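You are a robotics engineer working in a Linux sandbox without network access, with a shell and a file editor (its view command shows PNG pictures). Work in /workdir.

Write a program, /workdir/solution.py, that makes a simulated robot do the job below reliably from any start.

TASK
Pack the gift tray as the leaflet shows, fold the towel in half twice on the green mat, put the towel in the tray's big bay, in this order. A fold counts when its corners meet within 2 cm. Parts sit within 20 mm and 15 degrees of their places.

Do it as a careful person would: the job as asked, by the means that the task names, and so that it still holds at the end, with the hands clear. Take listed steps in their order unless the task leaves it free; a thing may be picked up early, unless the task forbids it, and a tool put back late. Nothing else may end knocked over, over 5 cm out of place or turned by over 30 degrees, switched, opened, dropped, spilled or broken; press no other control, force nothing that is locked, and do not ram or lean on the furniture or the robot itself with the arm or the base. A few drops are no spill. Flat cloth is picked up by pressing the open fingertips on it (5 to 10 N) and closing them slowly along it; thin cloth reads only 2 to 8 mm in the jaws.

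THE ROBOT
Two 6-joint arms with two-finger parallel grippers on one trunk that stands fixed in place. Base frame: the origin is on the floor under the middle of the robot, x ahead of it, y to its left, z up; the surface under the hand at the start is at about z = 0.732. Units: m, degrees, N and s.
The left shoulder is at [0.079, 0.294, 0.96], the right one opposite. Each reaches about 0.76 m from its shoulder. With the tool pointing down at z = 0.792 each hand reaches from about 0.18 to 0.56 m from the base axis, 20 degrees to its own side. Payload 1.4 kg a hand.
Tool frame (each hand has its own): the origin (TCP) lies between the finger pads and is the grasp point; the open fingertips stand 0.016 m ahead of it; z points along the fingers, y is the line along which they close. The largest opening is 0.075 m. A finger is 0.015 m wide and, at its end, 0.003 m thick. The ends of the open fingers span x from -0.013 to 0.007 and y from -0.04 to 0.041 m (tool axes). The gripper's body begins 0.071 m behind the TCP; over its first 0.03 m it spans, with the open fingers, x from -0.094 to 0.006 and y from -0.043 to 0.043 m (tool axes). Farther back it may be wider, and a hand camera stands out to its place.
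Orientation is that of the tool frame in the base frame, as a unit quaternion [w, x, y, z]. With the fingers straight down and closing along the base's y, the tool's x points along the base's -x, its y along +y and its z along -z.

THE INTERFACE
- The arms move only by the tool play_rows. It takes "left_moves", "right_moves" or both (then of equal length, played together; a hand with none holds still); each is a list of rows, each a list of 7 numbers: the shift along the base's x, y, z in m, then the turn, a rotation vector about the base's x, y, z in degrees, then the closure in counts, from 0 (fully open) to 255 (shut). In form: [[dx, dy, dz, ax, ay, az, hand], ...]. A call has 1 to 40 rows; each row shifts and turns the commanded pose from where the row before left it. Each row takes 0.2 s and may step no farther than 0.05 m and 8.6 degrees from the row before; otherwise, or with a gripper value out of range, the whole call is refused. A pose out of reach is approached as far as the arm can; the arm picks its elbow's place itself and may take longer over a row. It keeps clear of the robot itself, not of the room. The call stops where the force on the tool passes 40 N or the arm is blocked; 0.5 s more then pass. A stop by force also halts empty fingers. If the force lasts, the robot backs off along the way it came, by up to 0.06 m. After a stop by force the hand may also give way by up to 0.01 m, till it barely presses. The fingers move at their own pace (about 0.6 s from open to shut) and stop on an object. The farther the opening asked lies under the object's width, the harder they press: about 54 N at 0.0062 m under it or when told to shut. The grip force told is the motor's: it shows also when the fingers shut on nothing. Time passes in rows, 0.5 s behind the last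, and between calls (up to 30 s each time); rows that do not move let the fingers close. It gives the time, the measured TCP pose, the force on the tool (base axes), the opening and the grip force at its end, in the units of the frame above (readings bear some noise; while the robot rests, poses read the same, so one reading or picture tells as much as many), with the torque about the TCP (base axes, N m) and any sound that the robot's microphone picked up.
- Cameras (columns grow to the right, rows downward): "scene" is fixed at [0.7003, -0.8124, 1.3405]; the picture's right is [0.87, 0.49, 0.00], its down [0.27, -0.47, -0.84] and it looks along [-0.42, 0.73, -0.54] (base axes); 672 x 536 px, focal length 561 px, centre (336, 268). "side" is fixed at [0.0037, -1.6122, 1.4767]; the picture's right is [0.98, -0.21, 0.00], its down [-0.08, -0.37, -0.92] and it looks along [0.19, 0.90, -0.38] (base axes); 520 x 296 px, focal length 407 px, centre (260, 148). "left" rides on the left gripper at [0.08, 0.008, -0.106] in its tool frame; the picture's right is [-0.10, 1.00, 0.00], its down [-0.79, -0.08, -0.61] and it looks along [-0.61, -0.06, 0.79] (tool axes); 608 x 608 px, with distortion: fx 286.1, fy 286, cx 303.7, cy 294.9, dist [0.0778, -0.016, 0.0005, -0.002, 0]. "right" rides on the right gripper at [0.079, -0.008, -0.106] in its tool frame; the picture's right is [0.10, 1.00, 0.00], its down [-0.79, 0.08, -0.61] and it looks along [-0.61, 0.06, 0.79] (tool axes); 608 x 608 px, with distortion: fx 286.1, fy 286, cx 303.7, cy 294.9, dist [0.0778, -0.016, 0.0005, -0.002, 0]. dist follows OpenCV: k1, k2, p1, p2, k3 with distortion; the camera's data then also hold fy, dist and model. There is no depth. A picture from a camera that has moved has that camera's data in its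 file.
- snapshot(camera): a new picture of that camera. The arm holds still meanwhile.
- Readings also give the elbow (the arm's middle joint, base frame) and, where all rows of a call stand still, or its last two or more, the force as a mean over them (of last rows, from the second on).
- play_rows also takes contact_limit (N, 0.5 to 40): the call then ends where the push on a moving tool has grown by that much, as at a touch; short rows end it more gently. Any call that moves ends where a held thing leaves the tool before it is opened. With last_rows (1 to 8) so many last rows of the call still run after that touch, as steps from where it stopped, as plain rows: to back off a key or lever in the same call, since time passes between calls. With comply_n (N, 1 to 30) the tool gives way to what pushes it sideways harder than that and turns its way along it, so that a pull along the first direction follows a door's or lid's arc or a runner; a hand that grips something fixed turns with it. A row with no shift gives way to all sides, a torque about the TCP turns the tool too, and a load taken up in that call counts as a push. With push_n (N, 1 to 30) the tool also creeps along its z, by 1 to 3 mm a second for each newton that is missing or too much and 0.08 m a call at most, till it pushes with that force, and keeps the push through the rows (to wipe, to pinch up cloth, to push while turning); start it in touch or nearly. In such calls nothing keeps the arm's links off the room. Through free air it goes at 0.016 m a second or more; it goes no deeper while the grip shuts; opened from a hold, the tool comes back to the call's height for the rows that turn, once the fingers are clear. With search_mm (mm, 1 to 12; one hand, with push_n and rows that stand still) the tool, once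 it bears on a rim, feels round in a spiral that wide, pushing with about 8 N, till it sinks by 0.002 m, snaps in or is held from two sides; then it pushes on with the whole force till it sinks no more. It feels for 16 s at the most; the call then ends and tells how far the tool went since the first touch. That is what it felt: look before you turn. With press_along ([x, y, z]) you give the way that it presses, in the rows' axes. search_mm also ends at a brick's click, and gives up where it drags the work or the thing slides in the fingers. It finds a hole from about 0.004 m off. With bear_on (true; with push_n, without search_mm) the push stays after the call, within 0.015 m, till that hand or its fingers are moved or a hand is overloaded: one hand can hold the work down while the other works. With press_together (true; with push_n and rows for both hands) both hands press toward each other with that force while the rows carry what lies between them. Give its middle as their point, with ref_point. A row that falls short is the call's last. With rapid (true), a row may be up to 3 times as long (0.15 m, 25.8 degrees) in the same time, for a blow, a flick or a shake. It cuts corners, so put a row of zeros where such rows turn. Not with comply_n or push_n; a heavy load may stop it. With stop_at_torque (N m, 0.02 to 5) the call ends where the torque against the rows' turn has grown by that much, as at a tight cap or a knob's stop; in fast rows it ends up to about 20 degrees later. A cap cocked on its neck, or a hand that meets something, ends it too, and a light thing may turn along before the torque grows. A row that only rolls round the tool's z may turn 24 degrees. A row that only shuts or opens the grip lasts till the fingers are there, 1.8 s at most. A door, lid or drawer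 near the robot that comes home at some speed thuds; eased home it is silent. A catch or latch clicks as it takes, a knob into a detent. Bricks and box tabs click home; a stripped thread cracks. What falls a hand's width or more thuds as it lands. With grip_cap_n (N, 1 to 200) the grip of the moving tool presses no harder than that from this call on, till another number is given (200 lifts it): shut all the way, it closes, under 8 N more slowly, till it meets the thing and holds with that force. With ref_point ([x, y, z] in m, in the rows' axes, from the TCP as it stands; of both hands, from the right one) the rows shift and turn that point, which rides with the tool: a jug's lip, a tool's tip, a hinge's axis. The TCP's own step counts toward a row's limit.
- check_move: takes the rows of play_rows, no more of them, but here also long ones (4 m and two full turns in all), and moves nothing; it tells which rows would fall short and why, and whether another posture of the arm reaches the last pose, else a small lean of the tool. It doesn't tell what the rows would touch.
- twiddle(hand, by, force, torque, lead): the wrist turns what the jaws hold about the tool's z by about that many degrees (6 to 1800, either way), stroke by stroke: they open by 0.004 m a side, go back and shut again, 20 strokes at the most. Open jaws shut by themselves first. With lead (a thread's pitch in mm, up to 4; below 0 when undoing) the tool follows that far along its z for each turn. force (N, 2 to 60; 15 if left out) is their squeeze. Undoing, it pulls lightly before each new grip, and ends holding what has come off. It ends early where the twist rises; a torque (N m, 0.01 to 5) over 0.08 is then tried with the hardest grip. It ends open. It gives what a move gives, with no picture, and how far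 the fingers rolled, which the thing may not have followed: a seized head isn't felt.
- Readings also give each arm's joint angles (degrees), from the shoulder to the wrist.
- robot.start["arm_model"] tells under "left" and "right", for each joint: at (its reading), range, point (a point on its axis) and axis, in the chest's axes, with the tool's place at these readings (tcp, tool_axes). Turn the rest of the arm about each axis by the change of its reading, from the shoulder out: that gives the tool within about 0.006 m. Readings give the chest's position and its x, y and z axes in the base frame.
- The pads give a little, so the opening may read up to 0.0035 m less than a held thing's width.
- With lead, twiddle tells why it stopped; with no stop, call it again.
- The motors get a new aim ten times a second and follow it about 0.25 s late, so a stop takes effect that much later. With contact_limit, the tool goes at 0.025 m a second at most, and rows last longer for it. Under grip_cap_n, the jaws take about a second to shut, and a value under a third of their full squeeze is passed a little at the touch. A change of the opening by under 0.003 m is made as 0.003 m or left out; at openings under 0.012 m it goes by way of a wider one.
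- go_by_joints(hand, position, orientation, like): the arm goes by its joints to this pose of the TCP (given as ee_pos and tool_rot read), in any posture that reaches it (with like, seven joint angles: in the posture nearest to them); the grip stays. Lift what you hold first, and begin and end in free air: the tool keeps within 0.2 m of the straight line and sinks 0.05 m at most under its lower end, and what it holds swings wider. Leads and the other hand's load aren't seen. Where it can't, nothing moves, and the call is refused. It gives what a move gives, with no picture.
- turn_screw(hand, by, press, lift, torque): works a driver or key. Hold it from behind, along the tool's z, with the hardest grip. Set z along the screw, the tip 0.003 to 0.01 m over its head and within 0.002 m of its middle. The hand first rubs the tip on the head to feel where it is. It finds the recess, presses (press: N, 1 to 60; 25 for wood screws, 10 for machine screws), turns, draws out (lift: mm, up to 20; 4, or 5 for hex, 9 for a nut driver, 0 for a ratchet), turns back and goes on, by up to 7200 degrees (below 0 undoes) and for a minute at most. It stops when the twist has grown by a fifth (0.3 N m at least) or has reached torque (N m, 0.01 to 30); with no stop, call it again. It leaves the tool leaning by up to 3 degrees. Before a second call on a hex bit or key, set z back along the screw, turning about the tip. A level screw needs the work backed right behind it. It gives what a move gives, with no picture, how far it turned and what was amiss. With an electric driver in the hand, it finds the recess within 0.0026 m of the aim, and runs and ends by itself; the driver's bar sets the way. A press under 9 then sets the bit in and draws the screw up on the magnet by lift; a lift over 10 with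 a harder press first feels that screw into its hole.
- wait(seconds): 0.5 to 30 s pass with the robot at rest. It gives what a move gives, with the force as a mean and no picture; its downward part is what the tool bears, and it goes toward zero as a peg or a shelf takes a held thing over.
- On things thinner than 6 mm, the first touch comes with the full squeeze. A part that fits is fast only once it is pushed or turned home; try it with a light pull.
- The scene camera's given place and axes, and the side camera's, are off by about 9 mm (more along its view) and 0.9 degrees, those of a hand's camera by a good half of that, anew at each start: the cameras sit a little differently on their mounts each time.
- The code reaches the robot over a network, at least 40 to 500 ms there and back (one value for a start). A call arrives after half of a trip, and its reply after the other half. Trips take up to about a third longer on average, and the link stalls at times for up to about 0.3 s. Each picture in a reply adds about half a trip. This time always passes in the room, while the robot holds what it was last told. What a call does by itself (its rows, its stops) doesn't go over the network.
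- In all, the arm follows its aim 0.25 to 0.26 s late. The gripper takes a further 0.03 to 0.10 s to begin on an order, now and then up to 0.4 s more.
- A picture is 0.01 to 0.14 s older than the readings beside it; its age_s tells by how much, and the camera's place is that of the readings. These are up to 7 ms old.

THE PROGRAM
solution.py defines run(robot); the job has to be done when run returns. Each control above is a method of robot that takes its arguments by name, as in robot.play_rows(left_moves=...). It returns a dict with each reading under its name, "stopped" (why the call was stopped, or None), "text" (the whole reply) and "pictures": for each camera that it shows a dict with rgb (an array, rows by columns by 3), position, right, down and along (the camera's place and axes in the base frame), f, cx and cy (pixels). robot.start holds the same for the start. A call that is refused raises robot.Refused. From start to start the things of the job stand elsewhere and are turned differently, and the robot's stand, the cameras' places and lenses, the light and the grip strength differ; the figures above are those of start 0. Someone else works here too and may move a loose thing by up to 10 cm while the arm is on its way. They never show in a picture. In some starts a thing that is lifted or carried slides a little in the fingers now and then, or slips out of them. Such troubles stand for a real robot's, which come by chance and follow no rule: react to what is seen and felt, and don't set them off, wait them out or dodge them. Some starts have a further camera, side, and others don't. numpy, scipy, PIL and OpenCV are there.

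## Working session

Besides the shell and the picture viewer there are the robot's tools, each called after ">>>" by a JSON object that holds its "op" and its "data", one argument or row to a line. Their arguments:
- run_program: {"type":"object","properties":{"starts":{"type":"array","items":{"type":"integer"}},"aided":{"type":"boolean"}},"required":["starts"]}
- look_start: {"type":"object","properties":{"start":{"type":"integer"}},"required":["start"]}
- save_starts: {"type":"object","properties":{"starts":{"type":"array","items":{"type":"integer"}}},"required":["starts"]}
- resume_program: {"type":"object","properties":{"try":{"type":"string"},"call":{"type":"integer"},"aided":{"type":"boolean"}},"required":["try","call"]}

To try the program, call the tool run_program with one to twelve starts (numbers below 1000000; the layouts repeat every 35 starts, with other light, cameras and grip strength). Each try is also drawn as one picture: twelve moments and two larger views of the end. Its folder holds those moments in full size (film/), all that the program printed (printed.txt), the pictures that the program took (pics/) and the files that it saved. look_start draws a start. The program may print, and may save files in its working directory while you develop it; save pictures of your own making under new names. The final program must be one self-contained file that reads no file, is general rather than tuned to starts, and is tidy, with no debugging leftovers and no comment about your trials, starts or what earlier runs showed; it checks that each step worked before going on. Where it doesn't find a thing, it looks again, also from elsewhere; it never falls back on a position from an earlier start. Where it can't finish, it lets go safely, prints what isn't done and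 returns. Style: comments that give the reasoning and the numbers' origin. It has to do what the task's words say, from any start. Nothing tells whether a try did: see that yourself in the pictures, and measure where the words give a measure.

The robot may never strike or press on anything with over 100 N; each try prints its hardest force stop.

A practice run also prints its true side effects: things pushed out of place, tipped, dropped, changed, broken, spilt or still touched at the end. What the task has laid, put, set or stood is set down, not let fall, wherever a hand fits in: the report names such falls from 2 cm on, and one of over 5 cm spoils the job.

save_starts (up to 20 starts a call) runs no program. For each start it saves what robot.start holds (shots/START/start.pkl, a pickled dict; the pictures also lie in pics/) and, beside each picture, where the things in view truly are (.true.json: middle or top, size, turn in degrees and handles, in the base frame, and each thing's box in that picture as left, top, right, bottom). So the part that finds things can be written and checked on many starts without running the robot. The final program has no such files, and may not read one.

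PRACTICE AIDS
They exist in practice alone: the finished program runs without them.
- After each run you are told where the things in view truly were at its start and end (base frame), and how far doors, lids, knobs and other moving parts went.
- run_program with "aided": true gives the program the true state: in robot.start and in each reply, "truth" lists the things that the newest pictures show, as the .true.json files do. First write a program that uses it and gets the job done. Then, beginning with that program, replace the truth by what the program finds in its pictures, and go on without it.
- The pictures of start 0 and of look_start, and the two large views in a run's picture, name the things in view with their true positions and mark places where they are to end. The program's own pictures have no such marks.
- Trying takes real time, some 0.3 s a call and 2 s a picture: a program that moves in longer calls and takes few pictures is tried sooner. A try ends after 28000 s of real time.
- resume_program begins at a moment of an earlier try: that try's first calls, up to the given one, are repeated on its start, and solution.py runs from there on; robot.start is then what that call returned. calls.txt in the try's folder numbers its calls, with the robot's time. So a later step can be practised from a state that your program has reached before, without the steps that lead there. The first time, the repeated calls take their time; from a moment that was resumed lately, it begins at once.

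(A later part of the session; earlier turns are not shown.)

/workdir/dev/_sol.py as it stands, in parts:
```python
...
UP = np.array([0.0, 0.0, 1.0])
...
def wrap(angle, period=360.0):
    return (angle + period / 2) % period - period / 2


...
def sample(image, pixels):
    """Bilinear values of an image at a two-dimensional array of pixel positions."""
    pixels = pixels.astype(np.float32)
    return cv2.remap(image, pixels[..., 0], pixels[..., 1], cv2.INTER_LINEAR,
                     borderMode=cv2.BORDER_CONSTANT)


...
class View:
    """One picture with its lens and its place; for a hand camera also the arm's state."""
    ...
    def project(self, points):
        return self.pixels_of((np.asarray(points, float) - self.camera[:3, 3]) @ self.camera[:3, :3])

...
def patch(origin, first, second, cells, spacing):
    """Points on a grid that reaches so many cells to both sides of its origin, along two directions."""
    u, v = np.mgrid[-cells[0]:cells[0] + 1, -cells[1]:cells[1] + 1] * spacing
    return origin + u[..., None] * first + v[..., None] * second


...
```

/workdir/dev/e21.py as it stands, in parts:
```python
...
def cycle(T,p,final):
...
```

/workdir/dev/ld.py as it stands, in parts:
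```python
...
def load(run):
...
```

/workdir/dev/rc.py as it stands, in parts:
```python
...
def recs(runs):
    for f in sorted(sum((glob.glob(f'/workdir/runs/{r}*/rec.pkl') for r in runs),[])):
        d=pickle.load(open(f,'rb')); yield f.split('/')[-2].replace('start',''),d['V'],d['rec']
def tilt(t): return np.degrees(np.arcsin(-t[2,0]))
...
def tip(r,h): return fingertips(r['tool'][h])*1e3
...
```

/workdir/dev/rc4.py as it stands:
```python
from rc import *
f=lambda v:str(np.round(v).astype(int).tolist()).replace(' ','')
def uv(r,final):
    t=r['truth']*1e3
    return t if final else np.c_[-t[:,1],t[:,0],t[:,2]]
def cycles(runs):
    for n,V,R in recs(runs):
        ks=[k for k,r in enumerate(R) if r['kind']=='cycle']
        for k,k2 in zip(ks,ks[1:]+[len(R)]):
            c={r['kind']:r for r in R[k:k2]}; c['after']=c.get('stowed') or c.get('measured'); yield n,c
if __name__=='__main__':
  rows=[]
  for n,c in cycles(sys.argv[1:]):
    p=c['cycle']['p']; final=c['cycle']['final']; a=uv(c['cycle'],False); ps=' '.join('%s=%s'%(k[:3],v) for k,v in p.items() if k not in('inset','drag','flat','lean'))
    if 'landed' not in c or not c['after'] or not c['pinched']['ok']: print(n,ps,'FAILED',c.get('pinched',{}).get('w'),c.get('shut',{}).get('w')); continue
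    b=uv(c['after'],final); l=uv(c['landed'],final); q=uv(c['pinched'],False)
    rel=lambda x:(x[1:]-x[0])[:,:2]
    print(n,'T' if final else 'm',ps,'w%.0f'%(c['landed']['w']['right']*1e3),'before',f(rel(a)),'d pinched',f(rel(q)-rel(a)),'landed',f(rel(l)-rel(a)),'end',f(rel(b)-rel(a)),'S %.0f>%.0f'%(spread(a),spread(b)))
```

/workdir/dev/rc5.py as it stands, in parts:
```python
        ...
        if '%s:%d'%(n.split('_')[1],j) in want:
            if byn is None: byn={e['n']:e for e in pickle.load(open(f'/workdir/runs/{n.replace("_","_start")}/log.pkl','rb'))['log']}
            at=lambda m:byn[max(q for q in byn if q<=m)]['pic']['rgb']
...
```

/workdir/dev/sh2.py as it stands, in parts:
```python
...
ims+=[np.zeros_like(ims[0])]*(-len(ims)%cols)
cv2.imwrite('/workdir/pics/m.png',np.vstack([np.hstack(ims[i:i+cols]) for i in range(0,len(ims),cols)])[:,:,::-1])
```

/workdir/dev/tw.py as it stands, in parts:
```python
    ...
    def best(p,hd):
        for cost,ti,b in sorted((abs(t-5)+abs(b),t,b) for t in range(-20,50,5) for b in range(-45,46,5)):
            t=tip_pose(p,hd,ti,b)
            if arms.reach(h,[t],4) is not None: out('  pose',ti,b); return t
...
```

```bash
cd /workdir/dev && cat > t_b2.py <<'EOF'
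from rc4 import *
ims=[]
for n,V,R in recs(sys.argv[1:2]):
    if n.split('_')[1] not in sys.argv[2:]: continue
    d=pickle.load(open(f'/workdir/runs/{n.replace("_","_start")}/log.pkl','rb')); L=[e for e in d['log'] if 'camera' in e]
    ms=[r for r in R if r['kind']=='measured']
    for r,half in zip(ms[1:4],((.09,.22),(.09,.12),(.09,.12))):
        es=[e for e in L if r['n']-8<e['n']<=r['n']]; F=r['mat']@r['frame']; best=None
        for e in es:
            v=View(e['pic'],e['cam'],e['joints'],e['slack'],e['opening']); v.camera=e['camera']; dist=np.linalg.norm((v.camera[:3,3]-F[:3,3])[:2])
            if v.camera[2,3]>.95 and (best is None or dist<best[0]): best=dist,v
        P=patch(F[:3,3]+.012*UP,-F[:3,0],-F[:3,1],(int(half[0]/.0006),int(half[1]/.0006)),.0006)
        ims.append(sample(best[1].rgb,best[1].project(P)))
    del d,L
rows=[np.hstack(ims[k:k+3]) for k in range(0,len(ims),3)]
cv2.imwrite('/workdir/pics/m.png',np.vstack(rows)[:,:,::-1])
EOF
python3 t_b2.py 040 176 182 193 194 177 180 209
```

```text
(no output)
```

View /workdir/pics/m.png

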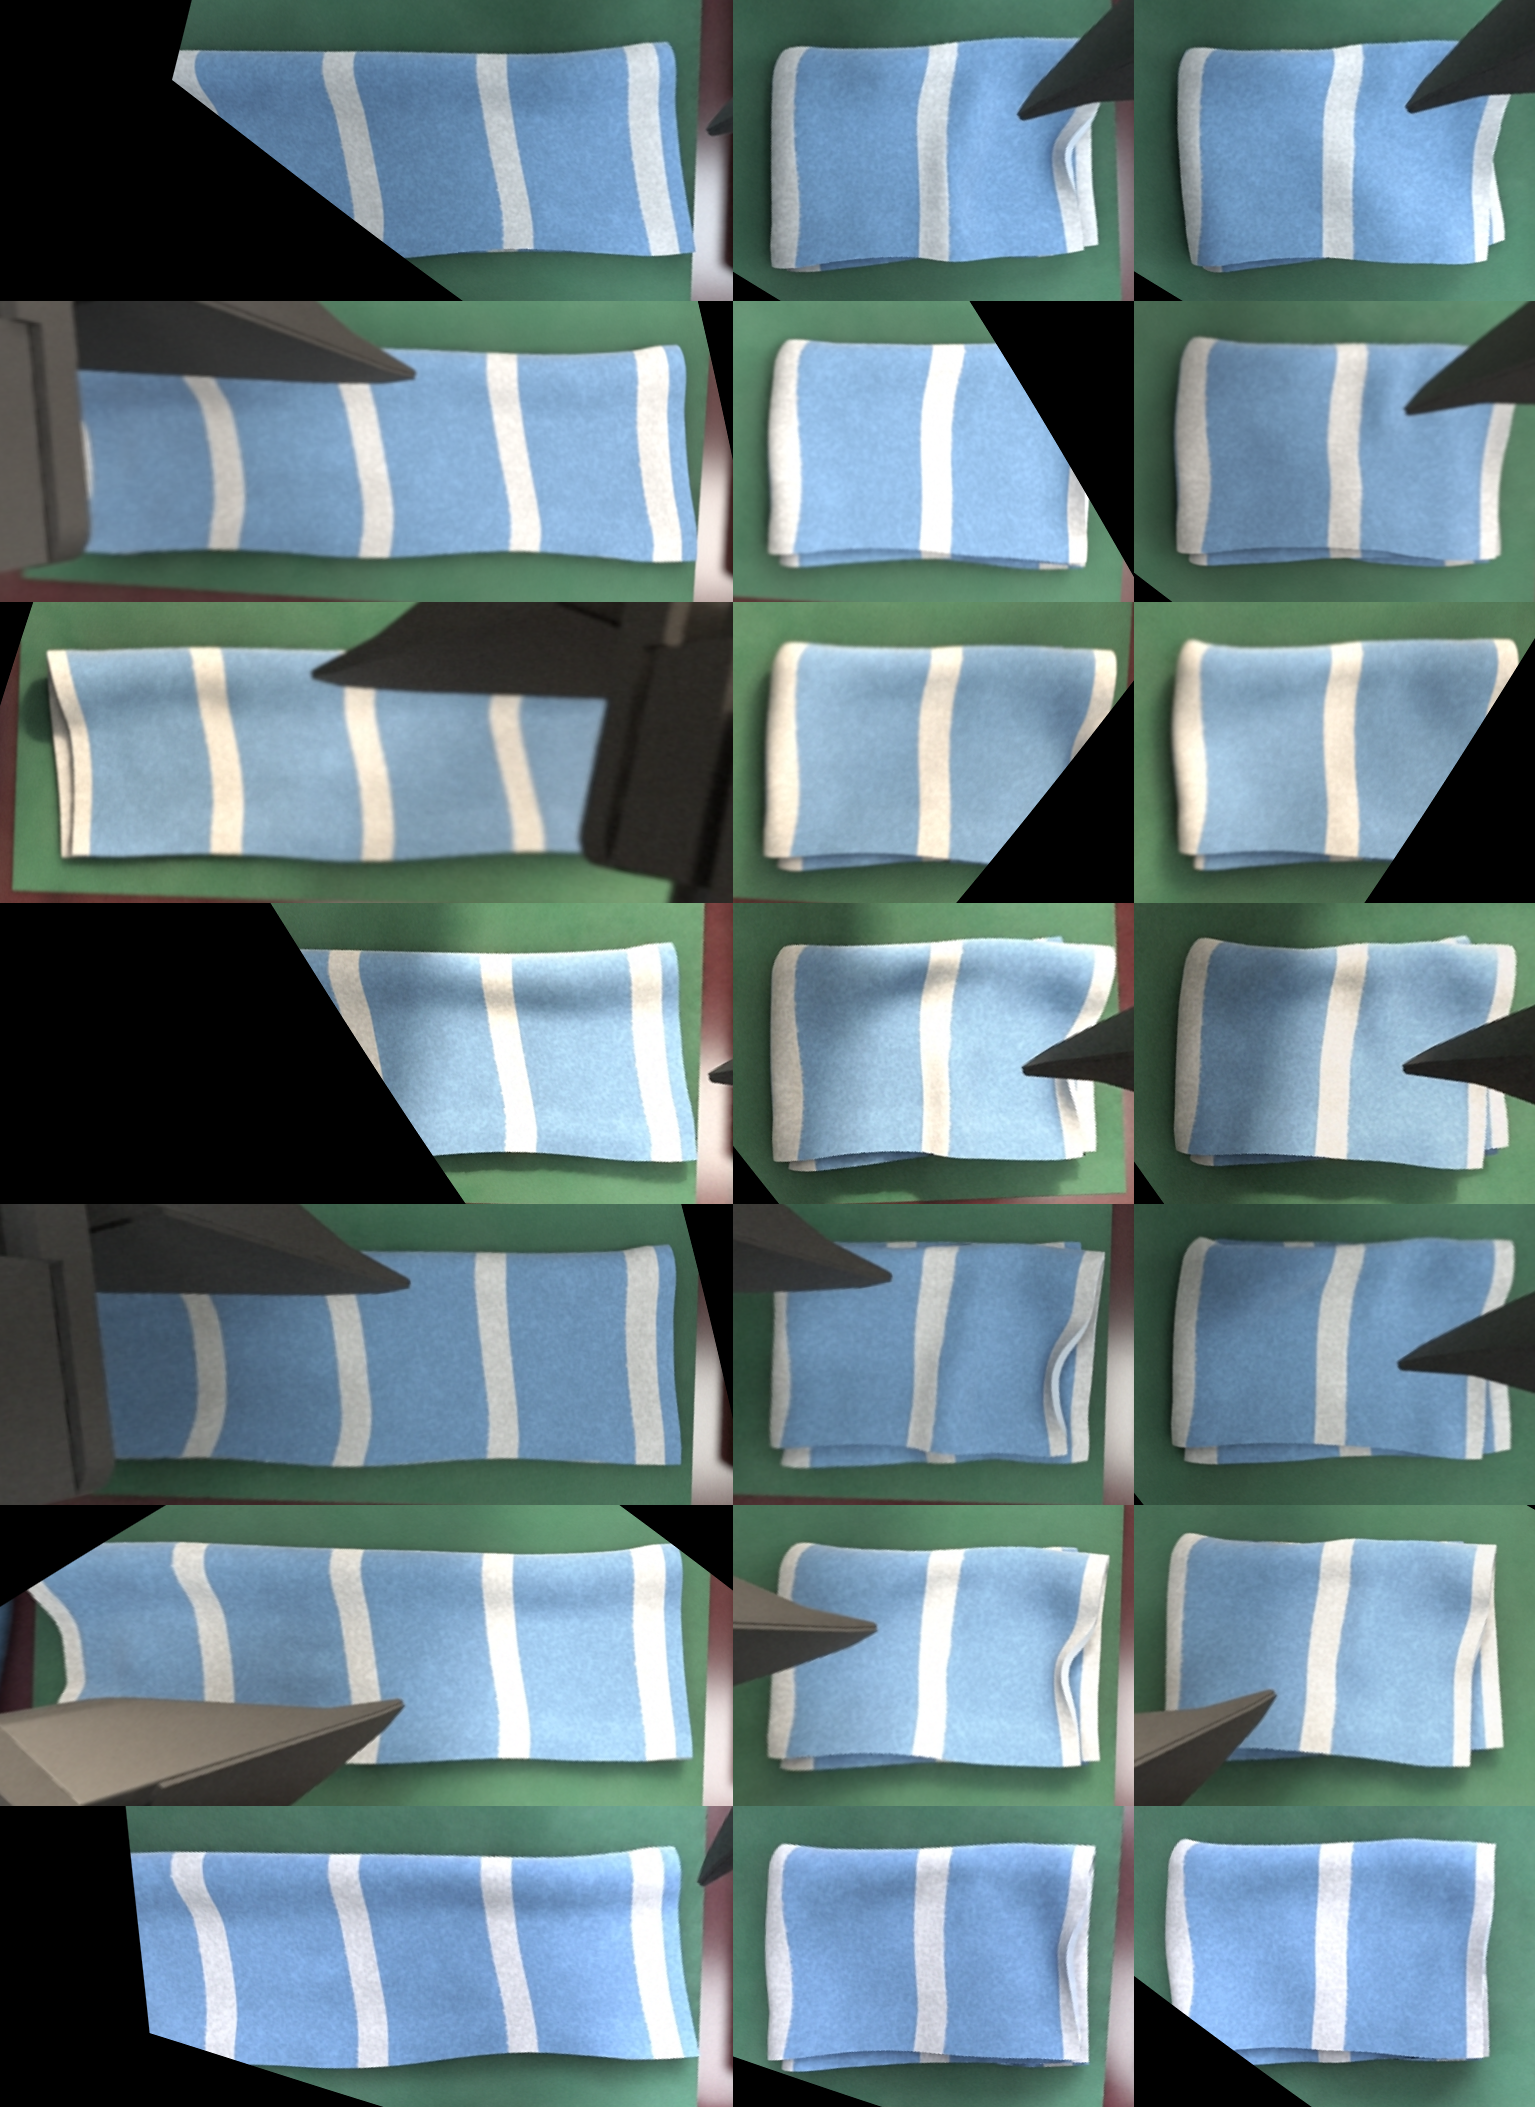

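```bash
cd /workdir/dev && cat > t_b3.py <<'EOF'
from rc4 import *
for n,V,R in recs(sys.argv[1:]):
    for k,r in enumerate(R):
        if r['kind']=='pinched' and r['layers']==1 and not r['ok']:
            c={}
            for q in R[:k]:
                c[q['kind']]=q
            if 'pressed' not in c: print(n,'no press'); continue
            ini=c['measured']['truth']*1e3; o=[]
            for h in('right','left'):
                P=tip(c['pressed'],h); e=np.interp(P[1],ini[[1,2],1],ini[[1,2],0]); w=c['pressed']['w'][h]*1e3
                o+=[h,'bite %.0f tilt %.0f pz %.0f Fz %.0f w %.1f G %.0f'%(e-P[0]+w/2,tilt(c['pressed']['tool'][h]),P[2],c['pressed']['F'][h][2],c['landed']['w'][h]*1e3,c['landed']['G'][h])]
            print(n,*o,c['shut']['stopped'])
EOF
python3 t_b3.py 035 036 037 038 039 040; grep -h "^#" ../runs/032_start28/out.txt | tail -1 | cut -c1-60;  grep -h "^#[0-9]* t" ../runs/032_start28/out.txt | tail -1 | cut -c1-60; cat t_dry2.py
```

```text
036_104 right bite 20 tilt -12 pz 1 Fz 4 w 2.3 G 56 left bite 18 tilt 8 pz -0 Fz 4 w 0.0 G 32 stopped in row 6 (left hand): the held thing left the tool; the commanded pose is now the measured one
037_105 right bite 20 tilt 8 pz -0 Fz 6 w 1.4 G 54 left bite 21 tilt 8 pz -1 Fz 4 w 3.2 G 54 stopped in row 5 (left hand): the held thing left the tool; the commanded pose is now the measured one
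039_140 right bite 20 tilt 8 pz 0 Fz 5 w 2.4 G 54 left bite 20 tilt 8 pz 1 Fz 4 w 0.0 G 42 stopped in row 5 (right hand): the held thing left the tool; the commanded pose is now the measured one
039_142 right bite 22 tilt 24 pz 2 Fz 7 w 2.5 G 54 left bite 20 tilt 8 pz -0 Fz 3 w 0.0 G 34 None
040_187 right bite 23 tilt 32 pz 3 Fz 4 w 2.5 G 52 left bite 20 tilt 8 pz -0 Fz 5 w 0.0 G 41 None
#370 snap scene idx 89 (1.5)
#369 t779.1 (1615+4.5) 20  r [0.2822, -0.4215, 0.9721] [-28 
from t_dry import *
Scene.look=lambda s,h:None; Towel.find_edge=lambda *a:None; Towel.update_corner=lambda *a:None; Towel.left_behind=lambda *a:False; Towel.check_stowed=lambda s:None
def measure(T):
    T.space=T.scene.space()
    if T.layers==1: T.frame=T.arms.calibration.mat@flat_pose(-.003,-.003,0,3.5)
    T.corners={w:carry(T.frame,np.r_[w*T.half,0]) for w in CORNERS}
Towel.measure=measure
for s in map(int,sys.argv[1:]):
    sc,_=dry(s,[]); T=Towel(sc); t=time.time()
    try: T.fold_first(); T.fold_second(); T.stow(); withdraw(sc); print(s,'ok',sc.arms.robot.calls,'%.0fs'%(time.time()-t))
    except Trouble as e: print(s,e)
```

```bash
cd /workdir/dev && cat > t_b4.py <<'EOF'
from rc4 import *
rows=[]
for n,V,R in recs(sys.argv[1:]):
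    c=cycle(R,1)
    if not c: continue
    fin=c['after']['truth']*1e3; lan=c['landed']['truth']*1e3; ini=c['measured']['truth']*1e3
    for b,t,h in zip((0,3),(1,2),('right','left')):
        T=c['pressed']['tool'][h]; L=c['landed']['tool'][h]; sk=wrap(np.degrees(np.arctan2(T[1,1],T[0,1])),180); lk=wrap(np.degrees(np.arctan2(L[1,1],L[0,1])),180)
        A=tip(c['landed'],h); P=tip(c['pressed'],h)
        rows.append((h,round(sk),n,f(R[0]['mat'][:2,3]*1e3),'tilt',round(tilt(T)),'land',round(lk),round(tilt(L)),round(np.degrees(np.arcsin(L[2,1]*np.sign(L[0,1])))),'dy',round((fin[t,1]-A[1])-(ini[t,1]-P[1])),'botmove',round(fin[b,1]-lan[b,1]),'aim',round((A[1]-lan[b,1])-(P[1]-ini[t,1])),'resy',round(fin[t,1]-fin[b,1]),'res',round(fin[t,0]-fin[b,0]),'w %.1f'%(c['landed']['w'][h]*1e3)))
for r in sorted(rows): print(*r)
EOF
python3 t_b4.py 036 037 038 039 040
```

```text
left -2 037_123 [446,-61] tilt 40 land 4 9 16 dy 5 botmove 1 aim -9 resy -5 res 6 w 2.2
left -2 038_123 [446,-62] tilt 40 land 4 8 16 dy 2 botmove -1 aim -9 resy -6 res 1 w 2.2
left -2 039_158 [446,-60] tilt 40 land 4 9 16 dy -4 botmove 2 aim -9 resy -15 res -16 w 3.1
left -1 037_131 [439,38] tilt 24 land 4 8 16 dy -1 botmove 0 aim -7 resy -8 res 2 w 2.1
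left -1 040_182 [437,-14] tilt 24 land 4 8 16 dy 0 botmove 0 aim -8 resy -8 res 1 w 2.2
left -1 040_193 [446,-61] tilt 40 land 4 9 16 dy 4 botmove 1 aim -8 resy -5 res -1 w 2.4
left 0 036_77 [436,-14] tilt 24 land 4 9 16 dy -5 botmove -1 aim -8 resy -12 res 1 w 2.3
left 0 036_96 [439,36] tilt 24 land 4 8 16 dy -5 botmove 0 aim -7 resy -12 res 1 w 2.0
left 0 037_112 [437,-14] tilt 24 land 4 8 16 dy -7 botmove 0 aim -5 resy -12 res 5 w 2.2
left 0 038_112 [437,-13] tilt 24 land 4 9 16 dy 4 botmove 0 aim -9 resy -5 res 2 w 2.2
left 0 039_140 [345,-71] tilt 16 land 1 8 -4 dy 0 botmove 0 aim -8 resy -8 res 4 w 2.2
left 0 039_141 [392,-67] tilt 12 land 4 8 15 dy -4 botmove 0 aim -6 resy -10 res 0 w 2.3
left 0 039_147 [435,-13] tilt 24 land 4 9 15 dy -2 botmove 1 aim -7 resy -10 res -9 w 3.4
left 1 036_104 [349,-15] tilt 8 land 1 8 -5 dy -2 botmove 0 aim -6 resy -8 res 5 w 2.5
left 1 036_70 [344,-69] tilt 8 land -3 8 -35 dy -6 botmove 2 aim -5 resy -13 res -11 w 3.0
left 1 036_73 [346,131] tilt 8 land -2 8 -30 dy -7 botmove 0 aim -2 resy -9 res -5 w 2.4
left 1 036_81 [338,34] tilt 8 land -47 24 -36 dy -8 botmove -3 aim -5 resy -10 res -14 w 2.2
left 1 036_86 [393,-19] tilt 8 land 4 8 15 dy -5 botmove 0 aim -5 resy -10 res -3 w 2.9
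left 1 037_105 [344,-69] tilt 8 land 2 8 0 dy 2 botmove 1 aim -7 resy -6 res 1 w 3.6
left 1 037_106 [392,-68] tilt 12 land 4 8 15 dy -3 botmove 0 aim -6 resy -9 res -4 w 2.4
left 1 037_107 [397,-16] tilt 8 land 4 8 15 dy -4 botmove 0 aim -6 resy -10 res -1 w 2.3
left 1 037_116 [338,35] tilt 8 land -47 24 -36 dy -8 botmove -4 aim -4 resy -8 res -12 w 2.4
left 1 038_105 [344,-69] tilt 8 land -3 8 -35 dy -6 botmove -2 aim -5 resy -9 res -8 w 2.6
left 1 038_106 [393,-66] tilt 12 land 4 9 15 dy -6 botmove -1 aim -8 resy -13 res -4 w 2.4
left 1 038_107 [397,-16] tilt 8 land 4 8 15 dy -6 botmove -1 aim -7 resy -12 res 0 w 2.3
left 1 038_108 [345,131] tilt 8 land -3 8 -30 dy -8 botmove -1 aim -4 resy -11 res -6 w 2.4
left 1 038_116 [339,35] tilt 8 land -44 28 -34 dy -7 botmove -1 aim -7 resy -13 res -50 w 3.0
left 1 038_117 [385,141] tilt 8 land 2 8 10 dy -5 botmove 0 aim -7 resy -12 res -1 w 2.3
left 1 039_142 [397,-16] tilt 12 land 4 8 15 dy -2 botmove 0 aim -8 resy -10 res -3 w 2.3
left 1 039_143 [344,131] tilt 8 land 0 8 -14 dy -2 botmove -2 aim -6 resy -6 res 0 w 2.5
left 1 039_152 [386,140] tilt 8 land 4 8 11 dy -6 botmove -1 aim -6 resy -11 res -2 w 2.3
left 1 040_176 [392,-67] tilt 12 land 4 8 15 dy -3 botmove -1 aim -6 resy -8 res 1 w 2.6
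left 1 040_177 [397,-17] tilt 8 land 4 8 15 dy -6 botmove 0 aim -7 resy -13 res -3 w 2.3
left 1 040_187 [386,140] tilt 8 land 4 8 15 dy -4 botmove 0 aim -9 resy -13 res -3 w 2.5
left 1 040_209 [348,-15] tilt 8 land -2 8 -30 dy -7 botmove -1 aim -7 resy -13 res -3 w 3.2
left 2 040_175 [344,-70] tilt 8 land -3 8 -35 dy -5 botmove 0 aim -8 resy -13 res -16 w 2.9
left 2 040_178 [344,131] tilt 8 land -4 8 -35 dy -8 botmove 0 aim -11 resy -19 res -20 w 3.2
left 5 037_110 [447,78] tilt 20 land -1 8 16 dy -4 botmove -2 aim -6 resy -8 res -7 w 2.3
left 5 038_110 [446,79] tilt 20 land -1 8 15 dy -3 botmove -1 aim -6 resy -8 res -2 w 2.5
left 5 039_145 [446,79] tilt 20 land 0 8 16 dy 0 botmove -1 aim -5 resy -4 res 3 w 2.3
left 5 040_180 [447,78] tilt 20 land -1 8 16 dy -2 botmove -1 aim -7 resy -8 res 2 w 2.2
left 13 037_126 [498,-12] tilt 44 land -11 8 16 dy -4 botmove -3 aim -9 resy -10 res 3 w 2.3
left 18 036_89 [500,41] tilt 40 land -16 8 16 dy -4 botmove -2 aim -6 resy -8 res 0 w 2.3
left 18 036_91 [497,-11] tilt 40 land -16 8 16 dy -5 botmove -1 aim -6 resy -10 res -1 w 2.2
left 18 037_124 [500,41] tilt 41 land -16 8 15 dy -2 botmove 0 aim -6 resy -8 res 0 w 2.0
left 18 038_124 [501,41] tilt 40 land -16 8 15 dy 1 botmove 1 aim -6 resy -6 res 2 w 2.0
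left 18 039_159 [501,40] tilt 40 land -16 8 15 dy 0 botmove 0 aim -7 resy -7 res 1 w 2.2
left 18 039_161 [497,-10] tilt 40 land -16 8 16 dy 0 botmove 0 aim -7 resy -7 res -5 w 2.6
left 18 040_194 [501,41] tilt 40 land -16 8 16 dy -4 botmove -2 aim -6 resy -8 res 3 w 2.5
left 24 036_93 [490,85] tilt 32 land -21 8 15 dy -4 botmove 0 aim -6 resy -10 res 0 w 2.1
right -29 036_89 [500,41] tilt 45 land 35 8 15 dy 6 botmove 1 aim -5 resy 0 res -5 w 3.2
right -29 037_124 [500,41] tilt 45 land 35 8 15 dy 9 botmove 0 aim -9 resy 0 res -1 w 2.4
right -29 038_124 [501,41] tilt 45 land 35 8 15 dy 8 botmove 0 aim -9 resy -1 res -3 w 2.2
right -29 039_159 [501,40] tilt 45 land 35 8 16 dy 7 botmove 0 aim -6 resy 1 res -1 w 2.2
right -29 040_194 [501,41] tilt 45 land 35 8 15 dy 6 botmove 1 aim -5 resy 0 res 1 w 2.2
right -24 036_91 [497,-11] tilt 45 land 30 8 15 dy -3 botmove 0 aim -3 resy -6 res 1 w 2.4
right -24 039_161 [497,-10] tilt 45 land 30 8 16 dy 6 botmove 3 aim -6 resy -3 res 2 w 2.3
right -23 036_93 [490,85] tilt 45 land 30 8 15 dy 1 botmove 0 aim -6 resy -5 res 0 w 2.2
right -23 037_126 [498,-12] tilt 45 land 30 8 15 dy 9 botmove 2 aim -8 resy -1 res -3 w 2.3
right -16 040_177 [397,-17] tilt 24 land 20 8 15 dy 3 botmove 1 aim -7 resy -5 res -2 w 2.3
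right -15 037_110 [447,78] tilt 37 land 20 8 16 dy 2 botmove 0 aim -5 resy -3 res 1 w 2.3
right -15 038_110 [446,79] tilt 36 land 20 8 16 dy 5 botmove 1 aim -5 resy -1 res -1 w 2.3
right -15 039_145 [446,79] tilt 36 land 20 9 15 dy 4 botmove 1 aim -5 resy -2 res -3 w 2.3
right -14 040_180 [447,78] tilt 37 land 20 8 15 dy 2 botmove 1 aim -8 resy -7 res -2 w 2.3
right -11 036_77 [436,-14] tilt 24 land 15 8 15 dy 0 botmove 0 aim -8 resy -8 res -3 w 2.3
right -11 039_142 [397,-16] tilt 25 land 15 8 16 dy -1 botmove -1 aim -4 resy -4 res -2 w 2.5
right -10 037_107 [397,-16] tilt 28 land 15 8 15 dy 5 botmove 0 aim -6 resy -1 res 0 w 2.5
right -10 037_123 [446,-61] tilt 32 land 15 8 15 dy 4 botmove 1 aim -7 resy -4 res -4 w 2.5
right -10 038_107 [397,-16] tilt 28 land 15 8 15 dy 1 botmove 1 aim -5 resy -5 res 0 w 2.3
right -10 038_123 [446,-62] tilt 32 land 15 8 15 dy 5 botmove 1 aim -8 resy -4 res -2 w 2.5
right -10 039_158 [446,-60] tilt 32 land 15 8 16 dy 10 botmove 2 aim -7 resy 1 res -4 w 2.5
right -10 040_193 [446,-61] tilt 32 land 15 8 15 dy 12 botmove 1 aim -8 resy 3 res -7 w 2.6
right -5 036_96 [439,36] tilt 36 land 10 8 15 dy -1 botmove 0 aim -7 resy -8 res -2 w 2.0
right -5 037_112 [437,-14] tilt 32 land 10 8 15 dy 0 botmove 0 aim -5 resy -5 res -3 w 2.2
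right -5 037_131 [439,38] tilt 33 land 10 8 15 dy 2 botmove 1 aim -5 resy -4 res -4 w 2.4
right -5 038_112 [437,-13] tilt 32 land 10 8 15 dy 3 botmove 0 aim -6 resy -3 res -2 w 2.2
right -5 039_147 [435,-13] tilt 28 land 10 8 15 dy 4 botmove 0 aim -7 resy -3 res -5 w 2.2
right -5 040_182 [437,-14] tilt 28 land 10 8 15 dy 3 botmove 0 aim -7 resy -4 res -7 w 2.2
right 0 036_104 [349,-15] tilt -12 land 2 8 0 dy 3 botmove 2 aim -6 resy -5 res -6 w 2.7
right 0 040_209 [348,-15] tilt -12 land 3 8 -5 dy 3 botmove 1 aim -7 resy -5 res -4 w 3.0
right 2 036_73 [346,131] tilt 8 land 4 8 -9 dy 1 botmove 0 aim -6 resy -5 res -7 w 2.6
right 2 039_141 [392,-67] tilt 8 land 0 8 16 dy 2 botmove 0 aim -7 resy -5 res 0 w 2.5
right 3 036_70 [344,-69] tilt 8 land 3 8 -9 dy 3 botmove 0 aim -8 resy -5 res -5 w 2.5
right 3 036_81 [338,34] tilt 8 land 4 8 -15 dy -1 botmove -1 aim -7 resy -7 res -5 w 2.5
right 3 036_86 [393,-19] tilt 8 land 0 8 15 dy 4 botmove 0 aim -6 resy -2 res -5 w 2.4
right 3 037_105 [344,-69] tilt 8 land 2 8 0 dy 2 botmove 2 aim -3 resy -3 res -4 w 2.4
right 3 037_106 [392,-68] tilt 8 land 0 8 15 dy 3 botmove 1 aim -8 resy -6 res -5 w 2.7
right 3 037_116 [338,35] tilt 8 land 4 9 -14 dy 0 botmove -1 aim -5 resy -4 res -8 w 2.7
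right 3 038_105 [344,-69] tilt 8 land 3 8 -9 dy 2 botmove 1 aim -8 resy -7 res -6 w 2.2
right 3 038_106 [393,-66] tilt 8 land 0 8 15 dy -1 botmove -1 aim -7 resy -7 res -1 w 2.4
right 3 038_108 [345,131] tilt 12 land 3 9 -9 dy 1 botmove 1 aim -6 resy -6 res -7 w 2.7
right 3 038_116 [339,35] tilt 8 land 4 13 -9 dy 0 botmove -1 aim -7 resy -6 res -9 w 2.7
right 3 039_140 [345,-71] tilt 8 land 3 8 -5 dy 1 botmove 1 aim -5 resy -5 res -11 w 4.0
right 3 039_143 [344,131] tilt 8 land 3 8 -5 dy 2 botmove 2 aim -4 resy -4 res -11 w 2.5
right 3 040_175 [344,-70] tilt 8 land 4 9 -9 dy 2 botmove 0 aim -9 resy -7 res -4 w 2.5
right 3 040_176 [392,-67] tilt 8 land 0 8 15 dy 3 botmove 0 aim -9 resy -6 res 1 w 3.5
right 4 040_178 [344,131] tilt 12 land 3 9 -10 dy 1 botmove 0 aim -12 resy -11 res -6 w 2.4
right 5 038_117 [385,141] tilt 32 land -2 8 15 dy 1 botmove 0 aim -8 resy -7 res -3 w 2.3
right 5 039_152 [386,140] tilt 32 land 0 8 15 dy -1 botmove 0 aim -7 resy -8 res -4 w 2.2
right 5 040_187 [386,140] tilt 32 land 0 8 15 dy 0 botmove 1 aim -7 resy -8 res -6 w 2.2
```

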